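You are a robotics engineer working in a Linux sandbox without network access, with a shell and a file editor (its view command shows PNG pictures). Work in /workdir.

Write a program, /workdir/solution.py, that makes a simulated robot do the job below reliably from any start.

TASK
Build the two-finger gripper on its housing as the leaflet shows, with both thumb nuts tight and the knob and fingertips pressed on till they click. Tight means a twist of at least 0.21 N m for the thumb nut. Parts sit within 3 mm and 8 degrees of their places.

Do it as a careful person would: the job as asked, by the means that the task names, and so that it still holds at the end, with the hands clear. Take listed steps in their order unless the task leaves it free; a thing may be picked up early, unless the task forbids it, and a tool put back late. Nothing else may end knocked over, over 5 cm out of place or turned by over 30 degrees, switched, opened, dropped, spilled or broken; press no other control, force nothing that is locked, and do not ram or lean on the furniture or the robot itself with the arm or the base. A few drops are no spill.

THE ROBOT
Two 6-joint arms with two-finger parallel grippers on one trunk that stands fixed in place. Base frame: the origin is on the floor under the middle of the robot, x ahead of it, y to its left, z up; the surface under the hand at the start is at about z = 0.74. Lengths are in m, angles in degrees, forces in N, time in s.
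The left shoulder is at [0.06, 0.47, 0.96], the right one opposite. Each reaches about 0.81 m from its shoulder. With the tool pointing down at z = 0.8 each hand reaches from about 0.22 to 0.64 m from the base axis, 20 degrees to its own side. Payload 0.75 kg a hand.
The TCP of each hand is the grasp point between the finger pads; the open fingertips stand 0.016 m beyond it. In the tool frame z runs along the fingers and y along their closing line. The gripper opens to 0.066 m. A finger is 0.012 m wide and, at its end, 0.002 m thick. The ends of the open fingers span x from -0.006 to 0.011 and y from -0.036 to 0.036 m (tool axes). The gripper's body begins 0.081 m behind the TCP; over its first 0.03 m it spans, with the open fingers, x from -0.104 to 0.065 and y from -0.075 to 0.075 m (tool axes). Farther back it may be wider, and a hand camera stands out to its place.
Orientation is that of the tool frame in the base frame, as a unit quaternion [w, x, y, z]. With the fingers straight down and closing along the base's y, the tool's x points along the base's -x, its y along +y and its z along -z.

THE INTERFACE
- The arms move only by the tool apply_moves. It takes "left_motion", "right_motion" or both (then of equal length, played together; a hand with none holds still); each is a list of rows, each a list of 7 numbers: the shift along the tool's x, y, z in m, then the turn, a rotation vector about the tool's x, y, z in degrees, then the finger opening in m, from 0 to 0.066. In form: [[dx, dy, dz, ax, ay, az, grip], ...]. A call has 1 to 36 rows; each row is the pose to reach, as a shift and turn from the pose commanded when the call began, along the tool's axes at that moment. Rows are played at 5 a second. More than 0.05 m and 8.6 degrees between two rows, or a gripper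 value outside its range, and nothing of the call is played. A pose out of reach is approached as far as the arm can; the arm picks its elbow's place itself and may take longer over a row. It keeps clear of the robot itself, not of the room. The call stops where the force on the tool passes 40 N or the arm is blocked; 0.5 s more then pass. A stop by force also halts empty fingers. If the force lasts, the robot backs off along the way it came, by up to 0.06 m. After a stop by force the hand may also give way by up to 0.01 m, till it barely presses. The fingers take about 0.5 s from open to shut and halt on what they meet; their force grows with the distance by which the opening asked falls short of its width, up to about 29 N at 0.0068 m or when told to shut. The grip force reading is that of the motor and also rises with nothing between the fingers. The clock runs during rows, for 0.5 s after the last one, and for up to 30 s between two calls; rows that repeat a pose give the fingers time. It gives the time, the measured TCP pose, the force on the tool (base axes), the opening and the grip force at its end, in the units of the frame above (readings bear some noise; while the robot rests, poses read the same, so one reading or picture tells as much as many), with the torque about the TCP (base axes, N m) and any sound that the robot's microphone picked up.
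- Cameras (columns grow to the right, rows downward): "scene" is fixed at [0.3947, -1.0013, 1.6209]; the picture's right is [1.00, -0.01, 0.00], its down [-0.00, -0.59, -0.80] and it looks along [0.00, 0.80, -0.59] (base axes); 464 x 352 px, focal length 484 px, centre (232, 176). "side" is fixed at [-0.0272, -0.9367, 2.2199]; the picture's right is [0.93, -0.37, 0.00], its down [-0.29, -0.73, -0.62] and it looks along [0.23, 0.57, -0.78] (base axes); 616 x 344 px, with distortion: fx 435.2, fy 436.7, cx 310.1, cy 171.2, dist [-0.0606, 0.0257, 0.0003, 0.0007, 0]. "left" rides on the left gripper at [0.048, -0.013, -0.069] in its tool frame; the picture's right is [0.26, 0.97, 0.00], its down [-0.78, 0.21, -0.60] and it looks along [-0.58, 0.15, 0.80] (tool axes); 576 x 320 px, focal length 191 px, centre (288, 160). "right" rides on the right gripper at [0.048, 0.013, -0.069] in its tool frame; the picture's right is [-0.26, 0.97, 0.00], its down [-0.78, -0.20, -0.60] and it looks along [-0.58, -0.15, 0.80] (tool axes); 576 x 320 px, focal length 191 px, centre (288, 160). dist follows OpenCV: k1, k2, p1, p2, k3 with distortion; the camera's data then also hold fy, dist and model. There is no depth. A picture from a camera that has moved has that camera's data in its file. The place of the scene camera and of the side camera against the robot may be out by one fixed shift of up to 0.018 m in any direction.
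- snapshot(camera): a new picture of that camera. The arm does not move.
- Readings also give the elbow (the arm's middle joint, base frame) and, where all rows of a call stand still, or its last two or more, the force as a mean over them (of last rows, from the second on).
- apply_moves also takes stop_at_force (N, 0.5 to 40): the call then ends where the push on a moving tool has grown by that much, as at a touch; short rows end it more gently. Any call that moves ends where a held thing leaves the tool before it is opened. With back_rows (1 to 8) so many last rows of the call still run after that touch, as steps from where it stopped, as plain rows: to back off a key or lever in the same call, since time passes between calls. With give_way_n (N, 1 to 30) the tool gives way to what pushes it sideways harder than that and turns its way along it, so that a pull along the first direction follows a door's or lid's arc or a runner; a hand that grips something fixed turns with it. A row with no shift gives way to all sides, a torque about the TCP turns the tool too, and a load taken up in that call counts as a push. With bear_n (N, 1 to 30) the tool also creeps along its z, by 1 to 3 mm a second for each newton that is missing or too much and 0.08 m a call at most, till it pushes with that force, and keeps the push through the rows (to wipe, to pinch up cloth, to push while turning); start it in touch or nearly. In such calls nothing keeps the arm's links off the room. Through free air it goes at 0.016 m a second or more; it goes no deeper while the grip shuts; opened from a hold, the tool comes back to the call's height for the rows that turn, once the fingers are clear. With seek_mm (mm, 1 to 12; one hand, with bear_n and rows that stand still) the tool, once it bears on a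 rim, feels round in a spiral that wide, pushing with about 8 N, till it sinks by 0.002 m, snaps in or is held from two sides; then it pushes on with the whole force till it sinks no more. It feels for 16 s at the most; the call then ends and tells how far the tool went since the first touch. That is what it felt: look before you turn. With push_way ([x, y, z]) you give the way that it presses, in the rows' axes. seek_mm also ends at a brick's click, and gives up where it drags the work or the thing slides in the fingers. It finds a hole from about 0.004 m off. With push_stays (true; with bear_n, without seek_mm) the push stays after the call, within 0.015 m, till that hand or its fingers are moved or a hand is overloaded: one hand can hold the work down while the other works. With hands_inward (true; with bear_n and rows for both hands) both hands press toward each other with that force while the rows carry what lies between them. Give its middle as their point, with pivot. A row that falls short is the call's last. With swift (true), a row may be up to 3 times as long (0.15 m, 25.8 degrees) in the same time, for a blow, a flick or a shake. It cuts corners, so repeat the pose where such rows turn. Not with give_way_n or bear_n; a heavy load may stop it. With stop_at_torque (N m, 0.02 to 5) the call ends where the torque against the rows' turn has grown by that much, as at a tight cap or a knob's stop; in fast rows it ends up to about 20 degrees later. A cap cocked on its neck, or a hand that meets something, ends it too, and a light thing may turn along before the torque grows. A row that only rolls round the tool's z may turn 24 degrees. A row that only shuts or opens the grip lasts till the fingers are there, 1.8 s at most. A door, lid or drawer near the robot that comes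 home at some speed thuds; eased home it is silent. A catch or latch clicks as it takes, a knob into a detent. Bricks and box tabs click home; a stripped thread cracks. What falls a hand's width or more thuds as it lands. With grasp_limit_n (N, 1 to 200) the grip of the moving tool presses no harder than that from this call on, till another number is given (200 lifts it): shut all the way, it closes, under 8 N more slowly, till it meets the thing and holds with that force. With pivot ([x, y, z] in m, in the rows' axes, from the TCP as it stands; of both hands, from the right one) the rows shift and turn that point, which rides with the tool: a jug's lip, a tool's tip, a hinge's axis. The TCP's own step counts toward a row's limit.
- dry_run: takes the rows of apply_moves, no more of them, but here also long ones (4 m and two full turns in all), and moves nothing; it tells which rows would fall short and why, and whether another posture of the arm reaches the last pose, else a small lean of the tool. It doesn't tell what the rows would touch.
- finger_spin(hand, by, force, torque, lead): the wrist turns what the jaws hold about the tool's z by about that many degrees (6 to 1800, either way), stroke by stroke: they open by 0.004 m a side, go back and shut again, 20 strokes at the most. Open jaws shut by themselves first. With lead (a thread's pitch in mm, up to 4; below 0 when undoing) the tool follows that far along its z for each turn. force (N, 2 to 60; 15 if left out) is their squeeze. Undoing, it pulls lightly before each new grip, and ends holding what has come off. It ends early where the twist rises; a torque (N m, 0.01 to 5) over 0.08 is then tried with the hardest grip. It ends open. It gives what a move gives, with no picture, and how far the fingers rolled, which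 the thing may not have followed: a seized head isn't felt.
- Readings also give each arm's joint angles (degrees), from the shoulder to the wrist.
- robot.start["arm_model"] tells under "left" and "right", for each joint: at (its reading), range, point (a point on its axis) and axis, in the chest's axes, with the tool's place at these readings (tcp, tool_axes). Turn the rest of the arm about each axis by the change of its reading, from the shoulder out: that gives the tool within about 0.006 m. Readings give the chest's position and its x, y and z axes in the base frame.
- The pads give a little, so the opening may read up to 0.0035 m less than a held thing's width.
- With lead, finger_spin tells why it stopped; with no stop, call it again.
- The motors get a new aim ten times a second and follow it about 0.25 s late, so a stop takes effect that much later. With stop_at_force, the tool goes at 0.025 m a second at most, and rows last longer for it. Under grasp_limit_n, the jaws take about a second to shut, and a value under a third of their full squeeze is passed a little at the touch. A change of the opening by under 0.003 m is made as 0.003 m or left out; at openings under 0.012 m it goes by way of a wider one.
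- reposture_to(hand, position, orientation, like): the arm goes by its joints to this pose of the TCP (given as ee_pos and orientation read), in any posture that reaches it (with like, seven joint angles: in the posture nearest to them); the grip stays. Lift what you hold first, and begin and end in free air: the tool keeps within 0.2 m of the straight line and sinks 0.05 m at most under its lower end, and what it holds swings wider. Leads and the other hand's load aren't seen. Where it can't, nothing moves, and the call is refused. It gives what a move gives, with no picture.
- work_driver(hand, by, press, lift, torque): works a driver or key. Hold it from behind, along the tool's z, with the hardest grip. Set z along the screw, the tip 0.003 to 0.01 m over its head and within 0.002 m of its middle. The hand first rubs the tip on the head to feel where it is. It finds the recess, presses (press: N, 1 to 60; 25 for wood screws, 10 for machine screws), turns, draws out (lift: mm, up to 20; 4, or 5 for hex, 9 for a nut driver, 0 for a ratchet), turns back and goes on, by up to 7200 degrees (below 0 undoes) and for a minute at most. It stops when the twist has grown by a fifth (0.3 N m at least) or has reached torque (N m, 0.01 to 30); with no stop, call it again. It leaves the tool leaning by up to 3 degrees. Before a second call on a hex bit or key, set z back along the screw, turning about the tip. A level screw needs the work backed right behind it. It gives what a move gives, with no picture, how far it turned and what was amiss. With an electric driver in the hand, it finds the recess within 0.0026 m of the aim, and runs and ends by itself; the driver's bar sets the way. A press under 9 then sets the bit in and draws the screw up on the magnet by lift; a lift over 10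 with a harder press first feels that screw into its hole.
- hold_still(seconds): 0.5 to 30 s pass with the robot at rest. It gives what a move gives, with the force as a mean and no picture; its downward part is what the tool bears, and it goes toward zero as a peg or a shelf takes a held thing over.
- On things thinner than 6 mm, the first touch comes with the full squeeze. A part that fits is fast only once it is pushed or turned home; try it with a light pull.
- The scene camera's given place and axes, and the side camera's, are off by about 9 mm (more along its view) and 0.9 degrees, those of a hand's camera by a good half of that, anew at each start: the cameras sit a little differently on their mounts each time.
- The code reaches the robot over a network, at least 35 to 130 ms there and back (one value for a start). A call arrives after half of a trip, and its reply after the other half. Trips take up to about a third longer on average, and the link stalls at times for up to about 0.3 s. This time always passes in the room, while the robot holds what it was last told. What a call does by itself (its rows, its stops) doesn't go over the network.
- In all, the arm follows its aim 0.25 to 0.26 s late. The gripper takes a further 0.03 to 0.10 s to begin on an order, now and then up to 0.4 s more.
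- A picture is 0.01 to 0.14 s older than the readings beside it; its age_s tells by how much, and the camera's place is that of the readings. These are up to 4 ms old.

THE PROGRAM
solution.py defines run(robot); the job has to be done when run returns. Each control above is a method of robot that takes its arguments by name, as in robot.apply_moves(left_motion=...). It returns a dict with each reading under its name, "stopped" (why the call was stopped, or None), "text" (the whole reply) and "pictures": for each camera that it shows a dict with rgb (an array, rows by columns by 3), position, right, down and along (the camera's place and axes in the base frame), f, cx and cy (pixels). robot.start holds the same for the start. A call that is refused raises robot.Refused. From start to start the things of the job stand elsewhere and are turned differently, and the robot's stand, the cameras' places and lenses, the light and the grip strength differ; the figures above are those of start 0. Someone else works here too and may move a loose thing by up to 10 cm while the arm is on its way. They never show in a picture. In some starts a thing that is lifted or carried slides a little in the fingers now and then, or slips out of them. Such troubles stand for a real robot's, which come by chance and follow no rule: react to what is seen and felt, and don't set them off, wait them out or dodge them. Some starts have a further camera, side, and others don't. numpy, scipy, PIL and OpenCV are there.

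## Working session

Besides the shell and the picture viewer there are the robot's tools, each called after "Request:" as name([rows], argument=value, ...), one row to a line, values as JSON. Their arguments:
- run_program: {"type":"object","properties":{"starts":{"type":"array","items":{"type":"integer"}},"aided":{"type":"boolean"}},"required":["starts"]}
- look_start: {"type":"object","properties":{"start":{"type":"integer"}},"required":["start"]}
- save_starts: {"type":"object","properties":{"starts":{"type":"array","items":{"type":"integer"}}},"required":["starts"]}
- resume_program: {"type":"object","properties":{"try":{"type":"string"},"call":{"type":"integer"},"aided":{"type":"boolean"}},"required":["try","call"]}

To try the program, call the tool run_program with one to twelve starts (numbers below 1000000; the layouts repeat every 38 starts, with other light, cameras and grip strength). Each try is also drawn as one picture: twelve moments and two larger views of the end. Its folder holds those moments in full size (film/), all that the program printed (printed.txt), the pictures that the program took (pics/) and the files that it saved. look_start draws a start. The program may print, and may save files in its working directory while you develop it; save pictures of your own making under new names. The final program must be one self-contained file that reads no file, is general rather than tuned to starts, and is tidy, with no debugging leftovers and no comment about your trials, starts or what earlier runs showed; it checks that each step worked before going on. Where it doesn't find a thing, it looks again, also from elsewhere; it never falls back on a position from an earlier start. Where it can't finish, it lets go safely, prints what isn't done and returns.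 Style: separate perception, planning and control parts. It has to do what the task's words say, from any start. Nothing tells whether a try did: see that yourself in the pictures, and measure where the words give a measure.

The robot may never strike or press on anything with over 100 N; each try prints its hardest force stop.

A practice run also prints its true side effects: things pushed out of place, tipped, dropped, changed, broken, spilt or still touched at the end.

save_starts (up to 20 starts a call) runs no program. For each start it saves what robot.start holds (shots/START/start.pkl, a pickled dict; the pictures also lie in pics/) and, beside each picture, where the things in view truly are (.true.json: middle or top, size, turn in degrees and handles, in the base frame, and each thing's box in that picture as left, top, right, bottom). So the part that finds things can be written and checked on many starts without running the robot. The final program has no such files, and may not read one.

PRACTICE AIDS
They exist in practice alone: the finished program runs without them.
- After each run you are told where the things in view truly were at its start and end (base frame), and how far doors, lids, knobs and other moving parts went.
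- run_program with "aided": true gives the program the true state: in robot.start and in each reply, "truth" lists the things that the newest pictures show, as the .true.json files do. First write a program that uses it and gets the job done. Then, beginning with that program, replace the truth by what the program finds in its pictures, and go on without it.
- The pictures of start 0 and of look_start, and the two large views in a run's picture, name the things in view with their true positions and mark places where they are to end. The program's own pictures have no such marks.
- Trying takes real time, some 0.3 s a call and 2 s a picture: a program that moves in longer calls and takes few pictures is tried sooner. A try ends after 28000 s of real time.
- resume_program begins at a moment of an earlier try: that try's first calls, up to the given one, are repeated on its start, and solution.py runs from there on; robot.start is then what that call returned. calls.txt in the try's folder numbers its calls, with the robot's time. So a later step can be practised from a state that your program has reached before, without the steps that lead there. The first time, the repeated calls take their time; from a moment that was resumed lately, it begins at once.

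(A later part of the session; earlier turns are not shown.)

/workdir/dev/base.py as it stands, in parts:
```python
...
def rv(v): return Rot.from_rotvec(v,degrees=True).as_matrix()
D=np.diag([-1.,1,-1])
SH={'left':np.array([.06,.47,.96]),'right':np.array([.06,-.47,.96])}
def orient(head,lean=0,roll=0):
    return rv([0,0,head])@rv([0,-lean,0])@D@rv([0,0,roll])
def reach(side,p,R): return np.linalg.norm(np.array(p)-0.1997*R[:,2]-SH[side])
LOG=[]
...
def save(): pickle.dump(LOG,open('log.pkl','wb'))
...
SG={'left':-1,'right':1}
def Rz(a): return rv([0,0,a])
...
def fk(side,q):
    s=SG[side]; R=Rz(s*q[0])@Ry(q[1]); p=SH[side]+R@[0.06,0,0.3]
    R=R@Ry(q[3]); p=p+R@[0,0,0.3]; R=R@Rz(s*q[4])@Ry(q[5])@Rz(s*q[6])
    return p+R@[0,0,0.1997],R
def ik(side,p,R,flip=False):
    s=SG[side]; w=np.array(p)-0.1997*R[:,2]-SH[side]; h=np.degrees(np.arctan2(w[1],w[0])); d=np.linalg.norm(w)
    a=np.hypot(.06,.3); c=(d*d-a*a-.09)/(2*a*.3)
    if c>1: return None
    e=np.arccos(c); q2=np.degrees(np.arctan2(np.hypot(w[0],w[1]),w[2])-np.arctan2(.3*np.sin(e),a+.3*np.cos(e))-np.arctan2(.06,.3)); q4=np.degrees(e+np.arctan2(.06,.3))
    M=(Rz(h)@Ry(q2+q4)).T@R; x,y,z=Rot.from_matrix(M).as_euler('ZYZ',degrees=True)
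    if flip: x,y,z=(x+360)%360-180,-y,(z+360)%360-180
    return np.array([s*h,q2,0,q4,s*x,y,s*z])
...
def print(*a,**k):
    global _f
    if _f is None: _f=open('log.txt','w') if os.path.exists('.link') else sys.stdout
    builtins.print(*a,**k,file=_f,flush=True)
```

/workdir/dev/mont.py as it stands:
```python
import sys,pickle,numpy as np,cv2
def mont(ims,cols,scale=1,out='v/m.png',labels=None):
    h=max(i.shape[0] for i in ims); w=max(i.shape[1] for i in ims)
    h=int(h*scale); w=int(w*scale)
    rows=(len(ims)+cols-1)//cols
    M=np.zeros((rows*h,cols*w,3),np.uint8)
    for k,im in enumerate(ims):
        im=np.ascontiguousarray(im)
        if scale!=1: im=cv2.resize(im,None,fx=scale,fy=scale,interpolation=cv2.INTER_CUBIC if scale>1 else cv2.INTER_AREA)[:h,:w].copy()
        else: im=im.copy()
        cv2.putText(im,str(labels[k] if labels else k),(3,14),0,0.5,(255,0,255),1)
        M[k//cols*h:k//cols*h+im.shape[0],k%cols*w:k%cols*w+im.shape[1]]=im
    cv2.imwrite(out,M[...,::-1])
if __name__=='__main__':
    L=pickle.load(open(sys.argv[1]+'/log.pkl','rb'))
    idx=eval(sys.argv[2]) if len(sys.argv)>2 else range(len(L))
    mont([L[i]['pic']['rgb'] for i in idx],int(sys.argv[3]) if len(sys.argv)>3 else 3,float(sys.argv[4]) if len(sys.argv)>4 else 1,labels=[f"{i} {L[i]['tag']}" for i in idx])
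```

View /workdir/v/m.png

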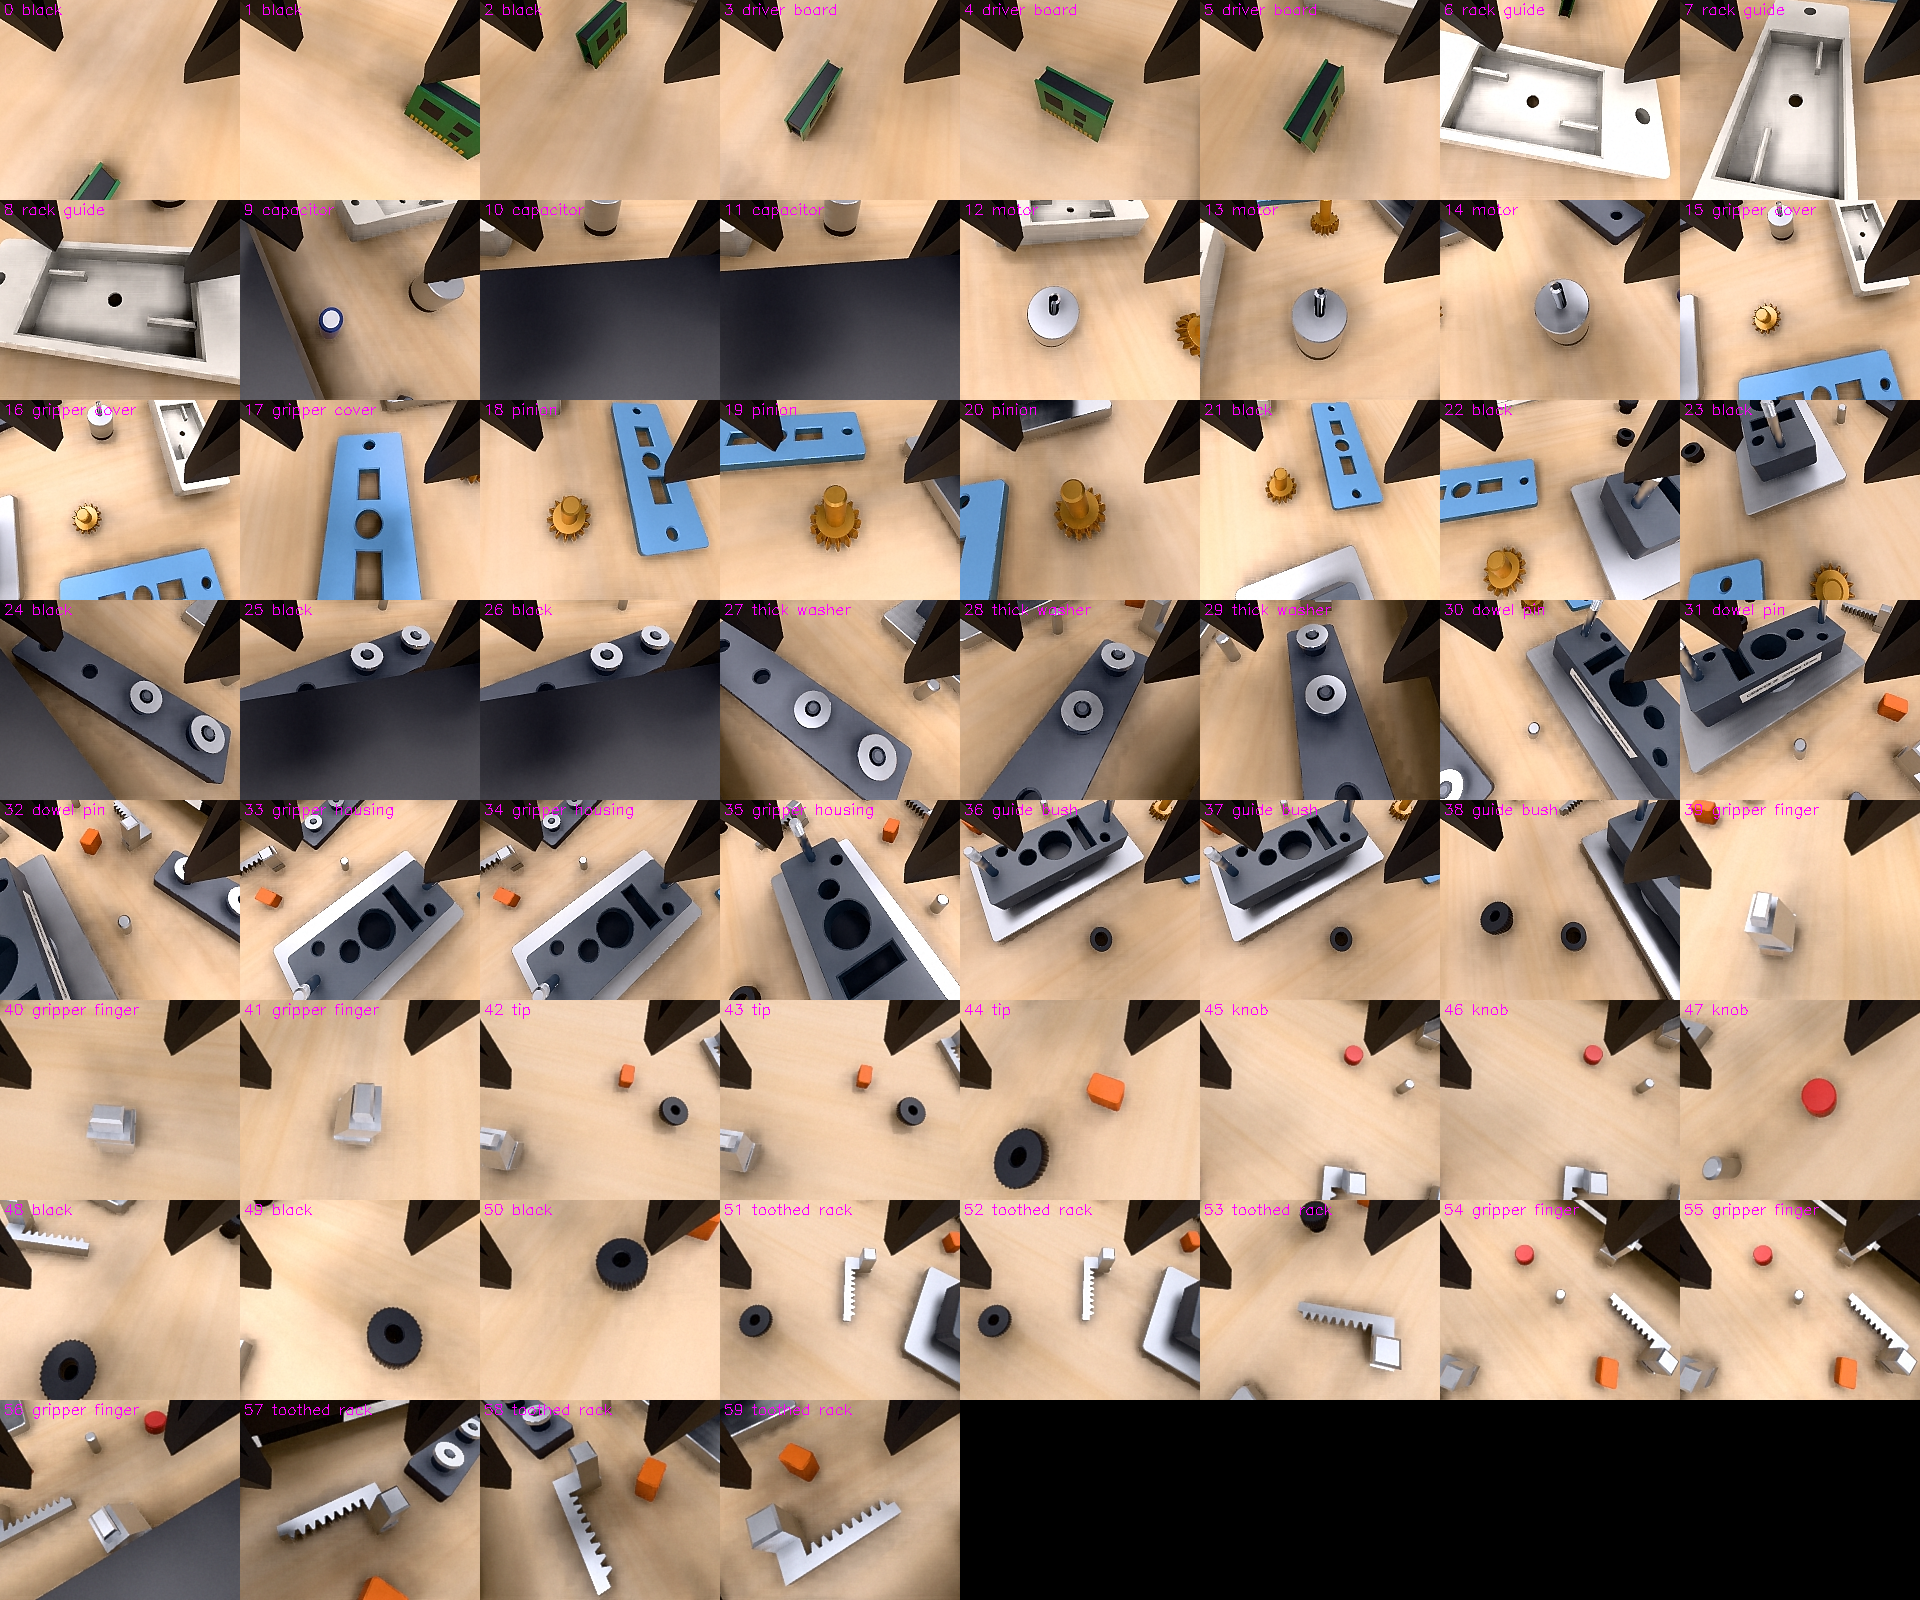

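```bash
cd /workdir; grep -h -B1 "\['" runs/008_start15/log.txt | grep -v '^--' | sed 's/ M \[[^]]*\] g [0-9. -]*//; s/hand out of reach, approached as far as the arm can//' | cut -c1-260 | head -44; sed -n 1,30p runs/008_start15/calls.txt | tr '\n' ';'
```

```text
goto [0.4855 0.2569 0.89  ] reach 0.466
t 73.2 dt 1.7 left [0.3847 0.2419 0.9017] rv [-10.7   3.3 149.2] F [-5.7, 2.8, -1.5]q [35.3, 9.2, 0.0, 110.2, -0.5, 52.3, -174.9] None ['left : row 12 (row 12: joint 6 at its end (1 is at the shoulder); short by 0.01 m and 8.0 degrees)']
goto [0.4855 0.2569 0.777 ] reach 0.448
t 74.1 dt 0.6 left [0.386  0.2434 0.9   ] rv [-10.5   2.3 148.5] F [-3.0, 2.9, 0.8]q [35.3, 9.5, 0.0, 110.1, -1.3, 52.4, -175.2] None ['left : row 1 (row 1: joint 6 at its end (1 is at the shoulder); short by 0.015 m and 7.0 degrees)']
goto [0.4977 0.2316 0.814 ] reach 0.474
t 75.1 dt 1.0 left [0.3856 0.2422 0.8993] rv [-10.6   2.  147.9] F [-3.9, 2.6, 1.0]q [35.6, 9.7, 0.0, 110.0, -1.6, 52.3, -175.3] None ['left : row 1 (row 1: joint 6 at its end (1 is at the shoulder); short by 0.006 m and 7.0 degrees)']
goto [0.4094 0.0528 0.89  ] reach 0.532
t 145.4 dt 1.9 left [0.3573 0.045  0.9089] rv [-10.3   4.4 128.6] F [-4.2, 6.4, -1.2]q [55.4, 29.6, 0.0, 77.0, -1.2, 64.5, -175.2] None ['left : row 13 (row 13: joint 6 at its end (1 is at the shoulder); short by 0.008 m and 10.0 degrees)']
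goto [0.4094 0.0528 0.872 ] reach 0.528
t 146.2 dt 0.6 left [0.3574 0.045  0.9089] rv [-10.3   4.4 128.6] F [-4.7, 5.4, -0.5]q [55.4, 29.6, 0.0, 76.9, -1.2, 64.5, -175.3] None ['left : row 1 (row 1: joint 6 at its end (1 is at the shoulder); short by 0.006 m and 7.0 degrees)']
goto [0.4107 0.0247 0.872 ] reach 0.550
t 147.2 dt 0.7 left [0.3578 0.0448 0.9087] rv [-10.6   3.7 128.2] F [-3.4, 7.4, -0.8]q [55.6, 29.7, 0.0, 76.8, -1.8, 64.6, -175.3] None ['left : row 1 (row 1: joint 6 at its end (1 is at the shoulder); short by 0.003 m and 8.0 degrees)']
goto [0.5055 0.0544 0.89  ] reach 0.595
t 154.9 dt 2.0 left [0.4439 0.0369 0.896 ] rv [ -9.5   4.1 135.8] F [-7.0, 7.6, -1.9]q [48.6, 44.6, 0.0, 52.7, -0.5, 74.6, -175.3] None ['left : row 13 (row 13: joint 6 at its end (1 is at the shoulder); short by 0.009 m and 10.0 degrees)']
goto [0.5055 0.0544 0.872 ] reach 0.592
t 155.8 dt 0.5 left [0.4462 0.0373 0.8964] rv [ -9.8   3.4 135.7] F [-7.9, 8.0, -1.7]q [48.6, 44.9, 0.0, 52.0, -1.0, 75.0, -175.3] None ['left : row 1 (row 1: joint 6 at its end (1 is at the shoulder); short by 0.007 m and 7.0 degrees)']
goto [0.5103 0.0267 0.872 ] reach 0.614
t 156.8 dt 0.6 left [0.4462 0.0372 0.8963] rv [ -9.8   3.4 135.7] F [-6.5, 6.2, -0.7]q [48.6, 44.9, 0.0, 52.0, -1.1, 75.0, -175.3] None ['left : row 1 (row 1: joint 6 at its end (1 is at the shoulder); short by 0.004 m and 8.0 degrees)']
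goto [ 0.4474 -0.2075  0.89  ] reach 0.458
t 182.8 dt 2.5 right [ 0.5075 -0.2807  0.893 ] rv [   9.3    2.4 -152.5] F [8.7, 3.7, -0.6]q [22.7, 25.7, 0.0, 86.5, 0.7, 60.8, 175.1] None ['right : row 12 (row 12: joint 6 at its end (1 is at the shoulder); short by 0.007 m and 6.0 degrees)']
goto [ 0.4474 -0.2075  0.793 ] reach 0.441
t 183.6 dt 0.7 right [ 0.5072 -0.2807  0.8932] rv [   9.4    2.4 -152.5] F [8.9, 3.6, 0.8]q [22.7, 25.5, 0.0, 86.7, 0.8, 60.6, 175.1] None ['right : row 1 (row 1: joint 6 at its end (1 is at the shoulder); short by 0.014 m and 7.0 degrees)']
goto [ 0.4754 -0.2093  0.793 ] reach 0.464
t 184.6 dt 0.7 right [ 0.5066 -0.2798  0.8935] rv [   9.3    3.  -152.9] F [2.4, 1.7, -2.0]q [22.6, 25.5, 0.0, 86.7, 1.3, 60.6, 175.2] None ['right : row 1 (row 1: joint 6 at its end (1 is at the shoulder); short by 0.006 m and 7.0 degrees)']
goto [ 0.2456 -0.1564  0.89  ] reach 0.360
t 192.5 dt 2.2 right [ 0.3568 -0.1927  0.8848] rv [   8.5    2.6 -131.8] F [5.4, 4.3, -0.9]q [43.2, 13.0, 0.0, 108.3, -0.3, 51.6, 175.3] None ['right : row 11 (row 11: joint 6 at its end (1 is at the shoulder); short by 0.004 m and 2.0 degrees)']
goto [ 0.2456 -0.1564  0.793 ] reach 0.338
t 193.3 dt 0.8 right [ 0.3545 -0.1917  0.8841] rv [   8.3    3.6 -132.4] F [4.1, 3.8, -1.7]q [43.2, 12.8, 0.0, 108.7, 0.6, 51.4, 175.3] None ['right : row 1 (row 1: joint 6 at its end (1 is at the shoulder); short by 0.015 m and 7.0 degrees)']
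goto [ 0.2718 -0.1463  0.814 ] reach 0.363
t 194.3 dt 1.1 right [ 0.3545 -0.1929  0.8832] rv [   8.1    3.9 -133. ] F [5.9, 4.9, -0.7]q [42.9, 12.8, 0.0, 108.9, 1.1, 51.1, 175.4] None ['right : row 1 (row 1: joint 6 at its end (1 is at the shoulder); short by 0.006 m and 7.0 degrees)']
goto [ 0.3957 -0.1085  0.89  ] reach 0.483
t 216.4 dt 2.1 right [ 0.4494 -0.142   0.8886] rv [   8.4    4.6 -136. ] F [6.1, 5.0, -1.6]q [39.6, 30.1, 0.0, 79.9, 1.6, 62.6, 175.1] None ['right : row 13 (row 13: joint 6 at its end (1 is at the shoulder); short by 0.008 m and 9.0 degrees)']
goto [ 0.3957 -0.1085  0.814 ] reach 0.468
t 217.3 dt 1.2 right [ 0.4489 -0.1422  0.8879] rv [   8.1    4.6 -136.3] F [7.7, 6.3, 0.1]q [39.6, 30.1, 0.0, 80.1, 1.6, 62.6, 175.3] None ['right : row 1 (row 1: joint 6 at its end (1 is at the shoulder); short by 0.01 m and 8.0 degrees)']
goto [ 0.4234 -0.1038  0.872 ] reach 0.500
t 218.3 dt 0.8 right [ 0.4489 -0.1424  0.888 ] rv [   8.2    5.2 -136.6] F [6.0, 5.0, 0.1]q [39.4, 29.9, 0.0, 80.4, 2.1, 62.2, 175.3] None ['right : row 1 (row 1: joint 6 at its end (1 is at the shoulder); short by 0.004 m and 7.0 degrees)']
goto [ 0.1763 -0.1023  0.89  ] reach 0.380
t 225.9 dt 2.6 right [ 0.2975 -0.1163  0.8854] rv [   7.5    4.2 -119.5] F [5.2, 6.1, -1.2]q [55.9, 16.1, 0.0, 103.5, 0.4, 53.2, 175.5] None ['right : row 12 (row 12: joint 6 at its end (1 is at the shoulder); short by 0.015 m and 9.0 degrees)']
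goto [ 0.1763 -0.1023  0.833 ] reach 0.365
t 226.8 dt 0.6 right [ 0.2969 -0.1159  0.8851] rv [   7.5    4.4 -119.8] F [3.6, 6.7, -0.9]q [56.0, 16.1, 0.0, 103.5, 0.8, 53.2, 175.5] None ['right : row 1 (row 1: joint 6 at its end (1 is at the shoulder); short by 0.014 m and 8.0 degrees)']
goto [ 0.1996 -0.0865  0.833 ] reach 0.387
t 227.8 dt 0.7 right [ 0.296  -0.1154  0.8851] rv [   7.2    4.9 -120.1] F [4.1, 5.6, -1.8]q [55.9, 16.1, 0.0, 103.6, 1.2, 53.2, 175.5] None ['right : row 1 (row 1: joint 6 at its end (1 is at the shoulder); short by 0.007 m and 7.0 degrees)']
1 2.2 s apply_moves;2 4.9 s apply_moves;3 6.5 s apply_moves;4 9.9 s apply_moves;5 11.2 s apply_moves;6 11.3 s snapshot;7 14.4 s apply_moves;8 14.5 s snapshot;9 17.6 s apply_moves;10 17.7 s snapshot;11 19.2 s apply_moves;12 24.3 s apply_moves;13 25.5 s apply_moves;14 25.6 s snapshot;15 28.7 s apply_moves;16 28.8 s snapshot;17 31.9 s apply_moves;18 32.0 s snapshot;19 33.5 s apply_moves;20 38.2 s apply_moves;21 39.4 s apply_moves;22 39.5 s snapshot;23 42.6 s apply_moves;24 42.8 s snapshot;25 45.8 s apply_moves;26 46.0 s snapshot;27 47.5 s apply_moves;28 51.9 s apply_moves;29 53.1 s apply_moves;30 53.3 s snapshot;
```

```bash
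cd /workdir; python3 - <<'E'
import sys; sys.path.insert(0,'dev')
from mont import *
L=pickle.load(open('runs/008_start15/log.pkl','rb'))
g=lambda im:(255*(im/255.)**0.6).astype(np.uint8)
mont([g(L[33]['pic']['rgb'][:200,150:450]),g(L[36]['pic']['rgb'][40:240,180:480]),g(L[31]['pic']['rgb'][30:230,200:500]),g(L[35]['pic']['rgb'][:200,150:450])],2,3)
E
```

```text
(no output)
```

View /workdir/v/m.png

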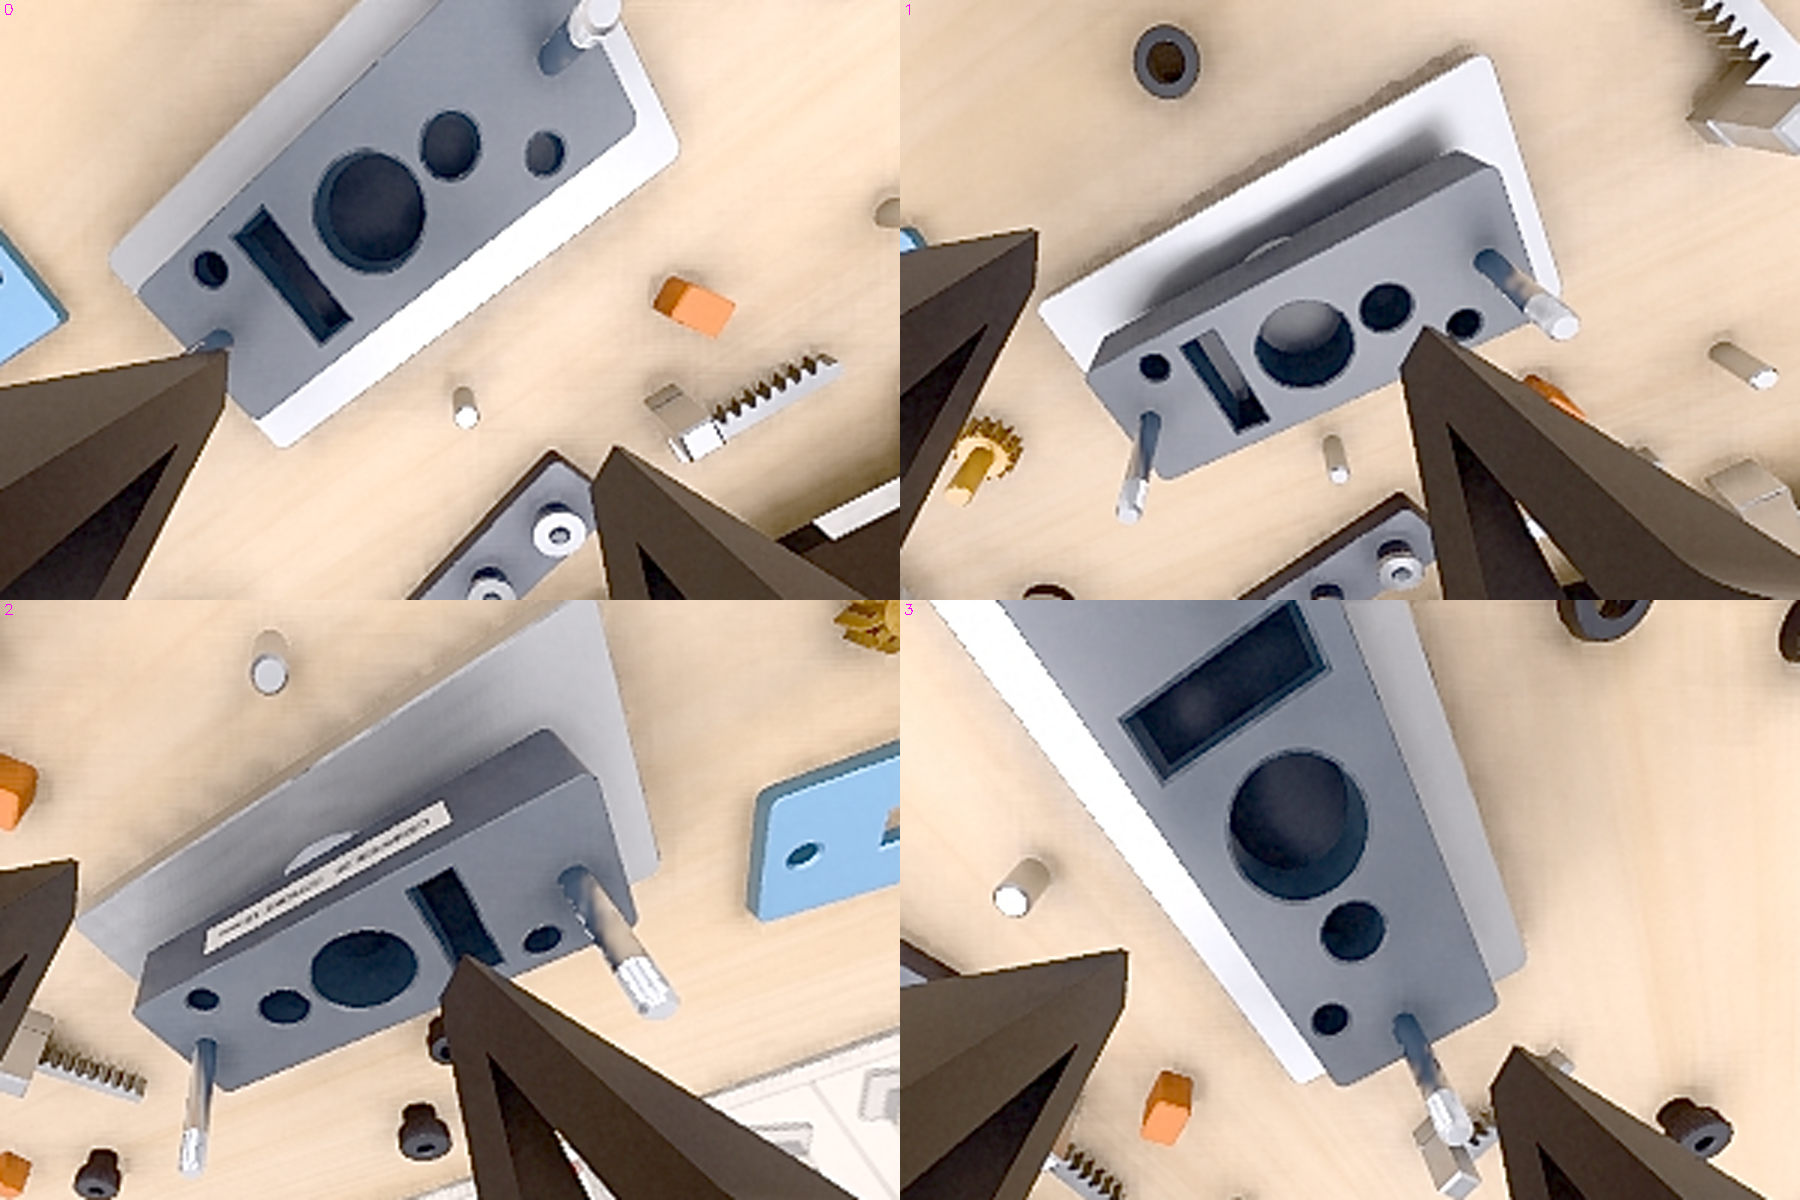

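```bash
cd /workdir; cat >> dev/base.py <<'E'
class JArm(Arm):
    """tracks the commanded pose"""
    def __init__(s,robot,side):
        super().__init__(robot,side); s.cp=s.p.copy(); s.cR=s.R.copy()
        if robot.start['time']==0: s.cR=D.copy()
    def play(s,poses,g=None,**kw):
        if g is not None: s.g=g
        for i in range(0,len(poses),36):
            ch=poses[i:i+36]
            rows=[list(s.cR.T@(p-s.cp))+list(Rot.from_matrix(s.cR.T@R).as_rotvec(degrees=True))+[s.g] for p,R in ch]
            o=s.rows(rows,**kw)
            s.cp,s.cR=np.array(ch[-1][0]),ch[-1][1]
            if o['stopped'] or 'out of reach' in o['text']: s.cp,s.cR=s.p,s.R; break
        return o
    def jpath(s,qs,sp=0.045,sa=8):
        out=[]; q0=ik(s.side,s.cp,s.cR)
        if q0 is None: q0=np.array(s.o[s.side+'_joint angles'])
        for q1 in qs:
            T=[fk(s.side,q0+(q1-q0)*t) for t in np.linspace(0,1,21)]
            n=max(max(np.linalg.norm(a[0]-b[0])/sp,np.degrees(Rot.from_matrix(a[1].T@b[1]).magnitude())/sa) for a,b in zip(T,T[1:]))*20
            n=int(np.ceil(n+1e-6)); out+=[fk(s.side,q0+(q1-q0)*(i+1)/n) for i in range(n)]; q0=q1
        return out
    def jgo(s,poses,g=None,hold=0,swift=False,**kw):
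        path=s.jpath([ik(s.side,p,R) for p,R in poses],*((0.06,20) if swift else ()))
        if swift: kw['swift']=True
        return s.play(path+[path[-1]]*hold,g,**kw)
    def snap(s,tag='',cam=None):
        pic=super().snap(tag,cam); LOG[-1].update(cp=s.cp.copy(),cR=s.cR.copy(),F=s.o[s.side+'_contact_force'],M=s.o[s.side+'_moment']); return pic
def okq(q): return q is not None and abs(q[6])<170 and abs(q[4])<170 and -100<q[1]<68 and q[3]>15 and 12<q[5]<120
CAMP={'left':np.array([.048,-.013,-.069]),'right':np.array([.048,.013,-.069])}
E
cat dev/base.py > solution.py; cat >> solution.py <<'E'
def run(robot):
    rng=np.random.default_rng(1)
    A={k:JArm(robot,k) for k in SG}
    hs=[t for t in robot.start['truth'] if t['name']=='gripper housing'][0]; c=np.array(hs['centre'])
    for k in SG: A[k].jgo([([0.3,-SG[k]*0.45,1.02],D)])
    for k in SG:
        H=A[k]; n=0; poses=[]
        while len(poses)<26:
            h=np.degrees(np.arctan2(c[1]-SH[k][1],c[0]-.06))
            R=rv(np.r_[rng.normal(size=2)*10,0])@orient(h,rng.uniform(0,25),rng.uniform(-170,170))
            d=rng.uniform(0.13,0.26)
            v=np.array([-0.3,rng.uniform(-.35,.35),1]); v/=np.linalg.norm(v)
            p=c-R@(CAMP[k]+d*v)
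            if p[2]>0.87 and p[0]>0.25 and R[2,2]<-0.82 and okq(ik(k,p,R)): poses.append((p,R))
        poses.sort(key=lambda x:ik(k,*x)[6]+rng.normal()*40)
        for p,R in poses:
            H.jgo([(p,R)],hold=2,swift=True); H.snap('rand')
        for lean in range(0,40,2):
            R=orient(h,lean,0); p=c+[0,0,0.08]-R[:,0]*0.0
            if reach(k,p,R)<0.585: break
        H.jgo([(p,R)],hold=2)
        er=np.array([np.cos(np.radians(h)),np.sin(np.radians(h)),0]); et=np.array([-er[1],er[0],0])
        for nm,e in (('rad',er),('tan',et),('z',np.array([0,0,1.]))):
            for a in (10,8,6,4,2,0,-4,-2,0,2,4,0):
                H.play([(p+e*a*0.001,R)]*2); H.snap(nm)
        for a in (4,3,2,1,0,-3,-2,-1,0):
            H.play([(p,R@Rz(a))]*2); H.snap('roll')
        H.jgo([([0.3,-SG[k]*0.45,1.02],D)])
    save()
E
```

```text
(no output)
```

Request:
run_program(starts=[15,4,10], aided=true)

```text
start 15: the program ran to its end; ended at 227 s after 290 calls; force stops 0; side effects: none; picture: runs/009_start15/film.png
truly, at the start (base frame, m): gripper housing middle [0.396, 0.038, 0.792], turned -90.0 degrees; motor middle [0.288, 0.251, 0.772], turned -118.0 degrees; driver board middle [0.36, 0.454, 0.756], turned -9.0 degrees; capacitor middle [0.199, 0.27, 0.756], turned -19.0 degrees; rack guide middle [0.333, 0.349, 0.755], turned -9.0 degrees; gripper cover middle [0.479, 0.238, 0.744], turned -98.0 degrees; pinion middle [0.395, 0.205, 0.76], turned 32.0 degrees; guide bush middle [0.494, 0.038, 0.748], turned 177.0 degrees; dowel pin middle [0.28, -0.113, 0.753], turned -48.0 degrees; toothed rack middle [0.251, -0.041, 0.76], turned 89.0 degrees; thick washer middle [0.233, 0.099, 0.766], turned -74.0 degrees; gripper finger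 middle [0.196, -0.106, 0.772], turned -82.0 degrees; dowel pin middle [0.315, 0.057, 0.753], turned 16.0 degrees; toothed rack middle [0.412, -0.12, 0.76], turned -154.0 degrees; thick washer middle [0.246, 0.055, 0.766], turned -74.0 degrees; gripper finger middle [0.561, -0.343, 0.772], turned 4.0 degrees
truly, at the end (base frame, m): gripper housing middle [0.396, 0.038, 0.792], turned -90.0 degrees; motor middle [0.288, 0.251, 0.772], turned -118.0 degrees; driver board middle [0.36, 0.454, 0.756], turned -9.0 degrees; capacitor middle [0.199, 0.27, 0.756], turned -19.0 degrees; rack guide middle [0.333, 0.349, 0.755], turned -9.0 degrees; gripper cover middle [0.479, 0.238, 0.744], turned -98.0 degrees; pinion middle [0.395, 0.205, 0.76], turned 32.0 degrees; guide bush middle [0.494, 0.038, 0.748], turned 177.0 degrees; dowel pin middle [0.28, -0.113, 0.753], turned -48.0 degrees; toothed rack middle [0.251, -0.041, 0.76], turned 89.0 degrees; thick washer middle [0.233, 0.099, 0.766], turned -74.0 degrees; gripper finger middle [0.196, -0.106, 0.772], turned -82.0 degrees; dowel pin middle [0.315, 0.057, 0.753], turned 16.0 degrees; toothed rack middle [0.412, -0.12, 0.76], turned -154.0 degrees; thick washer middle [0.246, 0.055, 0.766], turned -74.0 degrees; gripper finger middle [0.561, -0.343, 0.772], turned 4.0 degrees

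start 4: the program ran to its end; ended at 205 s after 290 calls; force stops 0; side effects: none; picture: runs/009_start4/film.png
truly, at the start (base frame, m): gripper housing middle [0.38, -0.055, 0.792], turned 86.0 degrees; motor middle [0.401, 0.367, 0.772], turned -4.0 degrees; driver board middle [0.343, 0.096, 0.756], turned 62.0 degrees; capacitor middle [0.596, 0.313, 0.756], turned 61.0 degrees; rack guide middle [0.309, 0.222, 0.755], turned 57.0 degrees; gripper cover middle [0.519, 0.253, 0.744], turned -95.0 degrees; pinion middle [0.571, -0.398, 0.76], turned -103.0 degrees; guide bush middle [0.468, -0.15, 0.748], turned 36.0 degrees; dowel pin middle [0.577, 0.036, 0.753], turned -47.0 degrees; toothed rack middle [0.245, -0.166, 0.76], turned 124.0 degrees; thick washer middle [0.242, -0.017, 0.766], turned -101.0 degrees; gripper finger middle [0.295, -0.375, 0.772], turned 71.0 degrees; dowel pin middle [0.369, 0.41, 0.753], turned 25.0 degrees; toothed rack middle [0.39, -0.251, 0.76], turned 77.0 degrees; thick washer middle [0.233, -0.062, 0.766], turned -101.0 degrees; gripper finger middle [0.218, -0.347, 0.772], turned -6.0 degrees
truly, at the end (base frame, m): gripper housing middle [0.38, -0.055, 0.792], turned 86.0 degrees; motor middle [0.401, 0.367, 0.772], turned -4.0 degrees; driver board middle [0.343, 0.096, 0.756], turned 62.0 degrees; capacitor middle [0.596, 0.313, 0.756], turned 61.0 degrees; rack guide middle [0.309, 0.222, 0.755], turned 57.0 degrees; gripper cover middle [0.519, 0.253, 0.744], turned -95.0 degrees; pinion middle [0.571, -0.398, 0.76], turned -103.0 degrees; guide bush middle [0.468, -0.15, 0.748], turned 36.0 degrees; dowel pin middle [0.577, 0.036, 0.753], turned -47.0 degrees; toothed rack middle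 [0.245, -0.166, 0.76], turned 124.0 degrees; thick washer middle [0.242, -0.017, 0.766], turned -101.0 degrees; gripper finger middle [0.295, -0.375, 0.772], turned 71.0 degrees; dowel pin middle [0.369, 0.41, 0.753], turned 25.0 degrees; toothed rack middle [0.39, -0.251, 0.76], turned 77.0 degrees; thick washer middle [0.233, -0.062, 0.766], turned -101.0 degrees; gripper finger middle [0.218, -0.347, 0.772], turned -6.0 degrees

start 10: the program ran to its end; ended at 199 s after 290 calls; force stops 0; side effects: none; picture: runs/009_start10/film.png
truly, at the start (base frame, m): gripper housing middle [0.483, 0.074, 0.792], turned 145.0 degrees; motor middle [0.302, 0.491, 0.772], turned -125.0 degrees; driver board middle [0.257, 0.136, 0.756], turned -83.0 degrees; capacitor middle [0.391, 0.225, 0.756], turned 7.0 degrees; rack guide middle [0.438, 0.376, 0.755], turned -85.0 degrees; gripper cover middle [0.588, 0.327, 0.744], turned 110.0 degrees; pinion middle [0.409, -0.221, 0.76], turned 115.0 degrees; guide bush middle [0.505, -0.246, 0.748], turned -28.0 degrees; dowel pin middle [0.461, 0.237, 0.753], turned -35.0 degrees; toothed rack middle [0.603, -0.069, 0.76], turned 12.0 degrees; thick washer middle [0.319, 0.066, 0.766], turned -90.0 degrees; gripper finger middle [0.628, -0.219, 0.772], turned 67.0 degrees; dowel pin middle [0.343, 0.348, 0.753], turned -92.0 degrees; toothed rack middle [0.586, -0.275, 0.76], turned 174.0 degrees; thick washer middle [0.319, 0.02, 0.766], turned -90.0 degrees; gripper finger middle [0.49, -0.181, 0.772], turned -125.0 degrees
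truly, at the end (base frame, m): gripper housing middle [0.483, 0.074, 0.792], turned 145.0 degrees; motor middle [0.302, 0.491, 0.772], turned -125.0 degrees; driver board middle [0.257, 0.136, 0.756], turned -83.0 degrees; capacitor middle [0.391, 0.225, 0.756], turned 7.0 degrees; rack guide middle [0.438, 0.376, 0.755], turned -85.0 degrees; gripper cover middle [0.588, 0.327, 0.744], turned 110.0 degrees; pinion middle [0.409, -0.221, 0.76], turned 115.0 degrees; guide bush middle [0.505, -0.246, 0.748], turned -28.0 degrees; dowel pin middle [0.461, 0.237, 0.753], turned -35.0 degrees; toothed rack middle [0.603, -0.069, 0.76], turned 12.0 degrees; thick washer middle [0.319, 0.066, 0.766], turned -90.0 degrees; gripper finger middle [0.628, -0.219, 0.772], turned 67.0 degrees; dowel pin middle [0.343, 0.348, 0.753], turned -92.0 degrees; toothed rack middle [0.586, -0.275, 0.76], turned 174.0 degrees; thick washer middle [0.319, 0.02, 0.766], turned -90.0 degrees; gripper finger middle [0.49, -0.181, 0.772], turned -125.0 degrees
```

```bash
cd /workdir; grep -c "\['" runs/009*/log.txt; python3 - <<'E'
exec(open('dev/base.py').read())
L=pickle.load(open('runs/009_start15/log.pkl','rb'))
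for l in L[:71]:
    qc=ik(l['side'],l['cp'],l['cR']); qm=ik(l['side'],l['p'],l['R'])
    print(l['tag'],((l['p']-l['cp'])*1e3).round(1),(qm-qc)[[0,1,3,4,5,6]].round(2),np.round(l['F']),qc[[0,1,3,4,5,6]].round(0) if l['tag']=='rand' else '')
E
```

```text
runs/009_start10/log.txt:0
runs/009_start15/log.txt:0
runs/009_start4/log.txt:0
rand [-1.1  0.5  4.1] [ 0.1   0.38 -1.5  -0.12  1.63  0.44] [-4.  4.  0.] [  52.   55.   35.    4.   94. -153.]
rand [ -0.7   3.7 -11.5] [-0.32  1.55 -0.46  0.22  1.06 -0.87] [ 6. -6. -2.] [  48.   23.   96.    5.   46. -123.]
rand [ -2.5   1.3 -18.2] [ 0.29  1.95 -0.08 -0.75  0.63  0.89] [-0. -0. -4.] [  43.   21.   84.   15.   57. -136.]
rand [ -2.1   0.8 -12.4] [ 0.09  1.55 -0.41 -0.56  0.84  0.07] [ 5. -5. -1.] [  40.   18.   99.   28.   40. -106.]
rand [-2.   1.8  4.1] [-0.04 -0.61  0.25 -0.01  0.6   0.14] [-7.  6.  0.] [  40.   32.   76.   18.   74. -109.]
rand [ -2.8   1.4 -11.9] [ 0.14  1.57 -0.36 -0.5   0.79  0.19] [ 6. -5. -1.] [  37.   24.   93.   27.   55. -127.]
rand [-0.2  1.8  1.4] [-0.23 -0.31  0.23  0.36  0.16 -0.35] [-5.  6. -3.] [ 47.  25.  77.   5.  60. -82.]
rand [ 0.7  1.7 -0.5] [-0.09  0.38 -0.68 -0.2   0.71  0.29] [ 2. -2.  1.] [ 49.  56.  28.   5.  92. -94.]
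rand [ -0.9   3.5 -12.4] [-0.19  1.56 -0.21  0.27  0.76 -0.41] [ 4. -7. -2.] [ 56.  17. 102. -10.  44. -79.]
rand [-1.6  1.3  1. ] [-0.02 -0.39  0.4   0.27  0.08 -0.31] [-4.  8. -2.] [ 56.  30.  74. -21.  67.  -3.]
rand [ -3.5   0.2 -12.9] [ 0.33  1.71 -0.51 -0.27  0.97  0.56] [ 4. -6. -2.] [ 52.  17. 106.   6.  31.  -7.]
rand [-1.5  0.5  1.7] [ 0.18 -0.08 -0.23 -0.31  0.67 -0.19] [-7.  8.  0.] [50. 42. 57.  8. 73. 62.]
rand [ -3.1   0.4 -11.1] [ 0.26  1.7  -0.74  0.09  1.3   0.21] [ 5. -7. -1.] [50. 22. 94. -5. 51. 44.]
rand [-2.8 -0.2  4.6] [ 0.25 -0.43 -0.18 -0.07  0.87  0.06] [-7.  6.  0.] [46. 34. 72.  9. 72. 38.]
rand [ -0.7   1.3 -10.5] [-0.09  1.77 -0.94  0.35  1.4  -0.53] [ 6. -6. -1.] [53. 19. 98. -8. 50. 58.]
rand [-2.8 -1.1  2.2] [ 0.36 -0.04 -0.35 -0.13  0.66  0.24] [-7.  8. -4.] [47. 36. 55. -1. 90. -2.]
rand [ -0.    4.  -16.3] [-0.19  1.79 -0.31 -0.33  0.93 -0.35] [ 6. -7. -2.] [52. 24. 91.  4. 39. 73.]
rand [ -0.9   4.  -13.5] [-0.22  1.52 -0.13  0.29  0.64 -0.15] [ 5. -6. -2.] [54. 23. 98. -7. 37. 70.]
rand [-1.7  1.6  1.8] [ 0.07 -0.29  0.15 -0.05  0.51  0.24] [-5.  7. -2.] [54. 34. 66. -5. 78. 29.]
rand [-2.8 -0.  -6.8] [ 0.25  1.09 -0.6  -0.96  1.26  0.63] [ 4. -5. -2.] [ 47.   7. 121.  24.  26.  64.]
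rand [-1.8  0.8  3.6] [-0.03 -0.25 -0.23  0.25  0.89  0.2 ] [-8.  6. -2.] [44. 34. 67. 12. 79. 39.]
rand [ -2.1   4.3 -11.6] [-0.25  1.31 -0.02 -0.41  0.82  0.1 ] [ 5. -4. -2.] [ 45.  19. 107.  30.  34.  88.]
rand [-0.3  2.2  2.4] [-0.05 -0.36  0.16 -0.2   0.48 -0.14] [-6.  8. -1.] [ 52.  42.  60.   4.  77. 168.]
rand [ -1.7   3.4 -17.6] [-0.06  1.9  -0.21  0.06  0.93  0.31] [ 6. -6. -1.] [ 55.  36.  62.  -9.  72. 152.]
rand [ -2.    1.  -15.3] [ 0.2   1.76 -0.23 -0.38  0.65 -0.15] [ 6. -7.  0.] [ 48.  26.  78.  10.  62. 154.]
rand [ -0.1   2.  -14.9] [-0.2   1.84 -0.48  0.31  0.82 -0.37] [ 6. -6. -1.] [ 50.  22.  89.  -5.  47. 162.]
rad [-0.2  1.7  2.2] [-0.01 -0.17 -0.11 -0.21  0.64  0.45] [-7.  9.  0.] 
rad [0.4 1.1 0.1] [-0.05  0.26 -0.52 -0.16  0.71  0.41] [ 3. -3.  2.] 
rad [-0.8  2.2 -6.2] [-0.02  0.87 -0.42 -0.16  0.78  0.29] [ 4. -5.  1.] 
rad [ -1.1   2.3 -10.5] [ 0.02  1.43 -0.63 -0.22  0.84  0.34] [ 5. -7.  0.] 
rad [ -1.7   3.3 -16. ] [-0.01  1.99 -0.58 -0.17  0.85  0.3 ] [ 6. -8. -1.] 
rad [ -2.3   3.8 -19.2] [ 0.03  2.35 -0.61 -0.22  0.93  0.35] [  9. -10.  -1.] 
rad [ -2.3   3.5 -19.6] [ 0.01  2.37 -0.55 -0.12  0.79  0.31] [  7. -10.  -1.] 
rad [ -2.8   4.1 -17.9] [ 0.04  1.9  -0.02 -0.22  0.52  0.37] [-1.  1. -3.] 
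rad [ -2.1   3.2 -12.4] [ 0.03  1.27  0.07 -0.17  0.4   0.24] [-2.  4. -3.] 
rad [-1.6  2.8 -7.6] [ 0.05  0.74  0.11 -0.27  0.43  0.28] [-4.  5. -1.] 
rad [-0.6  1.4 -1.1] [ 0.03  0.25 -0.25 -0.21  0.61  0.25] [-6.  8. -1.] 
rad [-0.4  0.9 -6.6] [ 0.07  1.26 -1.06 -0.27  1.08  0.3 ] [ 5. -5.  0.] 
tan [-2.4  0.6 -8.1] [ 0.24  1.18 -0.61 -0.24  0.81  0.36] [ 1. -2. -1.] 
tan [-0.8  1.9 -8.1] [ 0.03  1.17 -0.59 -0.24  0.8   0.15] [ 3. -4.  1.] 
tan [ 0.7  3.1 -8.1] [-0.19  1.25 -0.75 -0.19  0.98  0.02] [ 4. -4.  1.] 
tan [-0.1  2.5 -7.9] [-0.1   1.24 -0.76 -0.18  1.01  0.11] [ 4. -6. -0.] 
tan [ 0.2  3.  -8.2] [-0.15  1.21 -0.65 -0.18  0.92  0.06] [ 4. -5. -0.] 
tan [ 0.1  2.7 -8. ] [-0.12  1.24 -0.74 -0.17  0.98  0.09] [ 4. -5.  0.] 
tan [ 0.3  3.1 -8. ] [-0.16  1.19 -0.64 -0.16  0.94  0.05] [ 1. -1. -1.] 
tan [-1.3  1.7 -7.9] [ 0.08  1.11 -0.52 -0.21  0.79  0.29] [-0.  0. -0.] 
tan [-2.7  0.6 -7.7] [ 0.3   1.16 -0.65 -0.32  0.92  0.53] [-2.  0. -1.] 
tan [-2.3  0.8 -7.8] [ 0.22  1.15 -0.61 -0.22  0.84  0.43] [ 2. -3. -0.] 
tan [-2.3  0.8 -7.8] [ 0.21  1.13 -0.58 -0.22  0.83  0.43] [ 2. -3. -0.] 
tan [-0.2  2.2 -7.7] [-0.05  1.18 -0.69 -0.22  0.89  0.17] [ 4. -2.  0.] 
z [ -0.7   3.3 -13.4] [-0.07  1.6  -0.36 -0.22  0.65  0.14] [-2.  3. -2.] 
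z [ -0.7   3.1 -10.9] [-0.06  1.53 -0.7  -0.22  1.07  0.15] [ 2. -1. -2.] 
z [-0.5  2.2 -8.9] [-0.    1.32 -0.71 -0.27  0.93  0.22] [ 3. -3.  1.] 
z [-0.3  1.9 -7.6] [ 0.02  1.26 -0.85 -0.32  1.03  0.25] [ 4. -6.  0.] 
z [-0.7  1.8 -7.7] [ 0.06  1.22 -0.77 -0.32  0.98  0.14] [ 4. -6.  0.] 
z [-0.9  2.4 -7.3] [ 0.04  1.05 -0.53 -0.32  0.91  0.12] [ 5. -6.  1.] 
z [-0.4  1.7 -5.1] [ 0.06  0.84 -0.56 -0.37  0.8   0.16] [ 4. -5.  1.] 
z [-0.5  1.8 -7.1] [ 0.04  1.   -0.47 -0.32  0.65  0.13] [-2.  4. -1.] 
z [-1.2  2.5 -9. ] [ 0.05  1.08 -0.25 -0.32  0.6   0.14] [-1.  1. -1.] 
z [ -1.5   2.9 -10.7] [ 0.04  1.13 -0.01 -0.27  0.41  0.11] [ 1.  0. -1.] 
z [ -1.9   3.3 -11. ] [ 0.06  1.13  0.05 -0.33  0.51  0.15] [-2.  4. -2.] 
z [-1.6  2.9 -6.7] [ 0.04  0.9  -0.36 -0.27  0.99  0.12] [-1.  3. -1.] 
roll [-1.2  2.7 -6.4] [ 0.04  0.98 -0.56 -0.32  1.11  0.28] [-0.  0. -0.] 
roll [-0.9  2.3 -6.3] [ 0.02  0.96 -0.56 -0.26  0.97 -0.34] [ 3. -3. -0.] 
roll [-1.7  1.3 -6.5] [ 0.03  0.92 -0.45  0.07  0.76 -0.47] [-2.  1. -2.] 
roll [-1.1  2.  -6.2] [ 0.06  0.9  -0.46 -0.28  0.84  0.01] [-5.  5. -1.] 
roll [-0.8  1.8 -7.6] [ 0.03  0.93 -0.24 -0.22  0.44 -0.26] [ 4. -6.  0.] 
roll [-1.1  0.9 -6. ] [ 0.01  0.98 -0.65  0.07  0.8  -0.32] [ 4. -4.  1.] 
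roll [-0.6  1.3 -6.1] [ 0.04  0.98 -0.64 -0.19  0.79  0.5 ] [ 4. -4.  1.] 
roll [-1.4  1.8 -6.1] [ 0.07  0.98 -0.64 -0.2   1.04  0.31] [-3.  4. -1.] 
roll [-1.2  1.9 -7.8] [-0.    0.9  -0.16 -0.06  0.43  0.29] [ 5. -6.  0.] 
```

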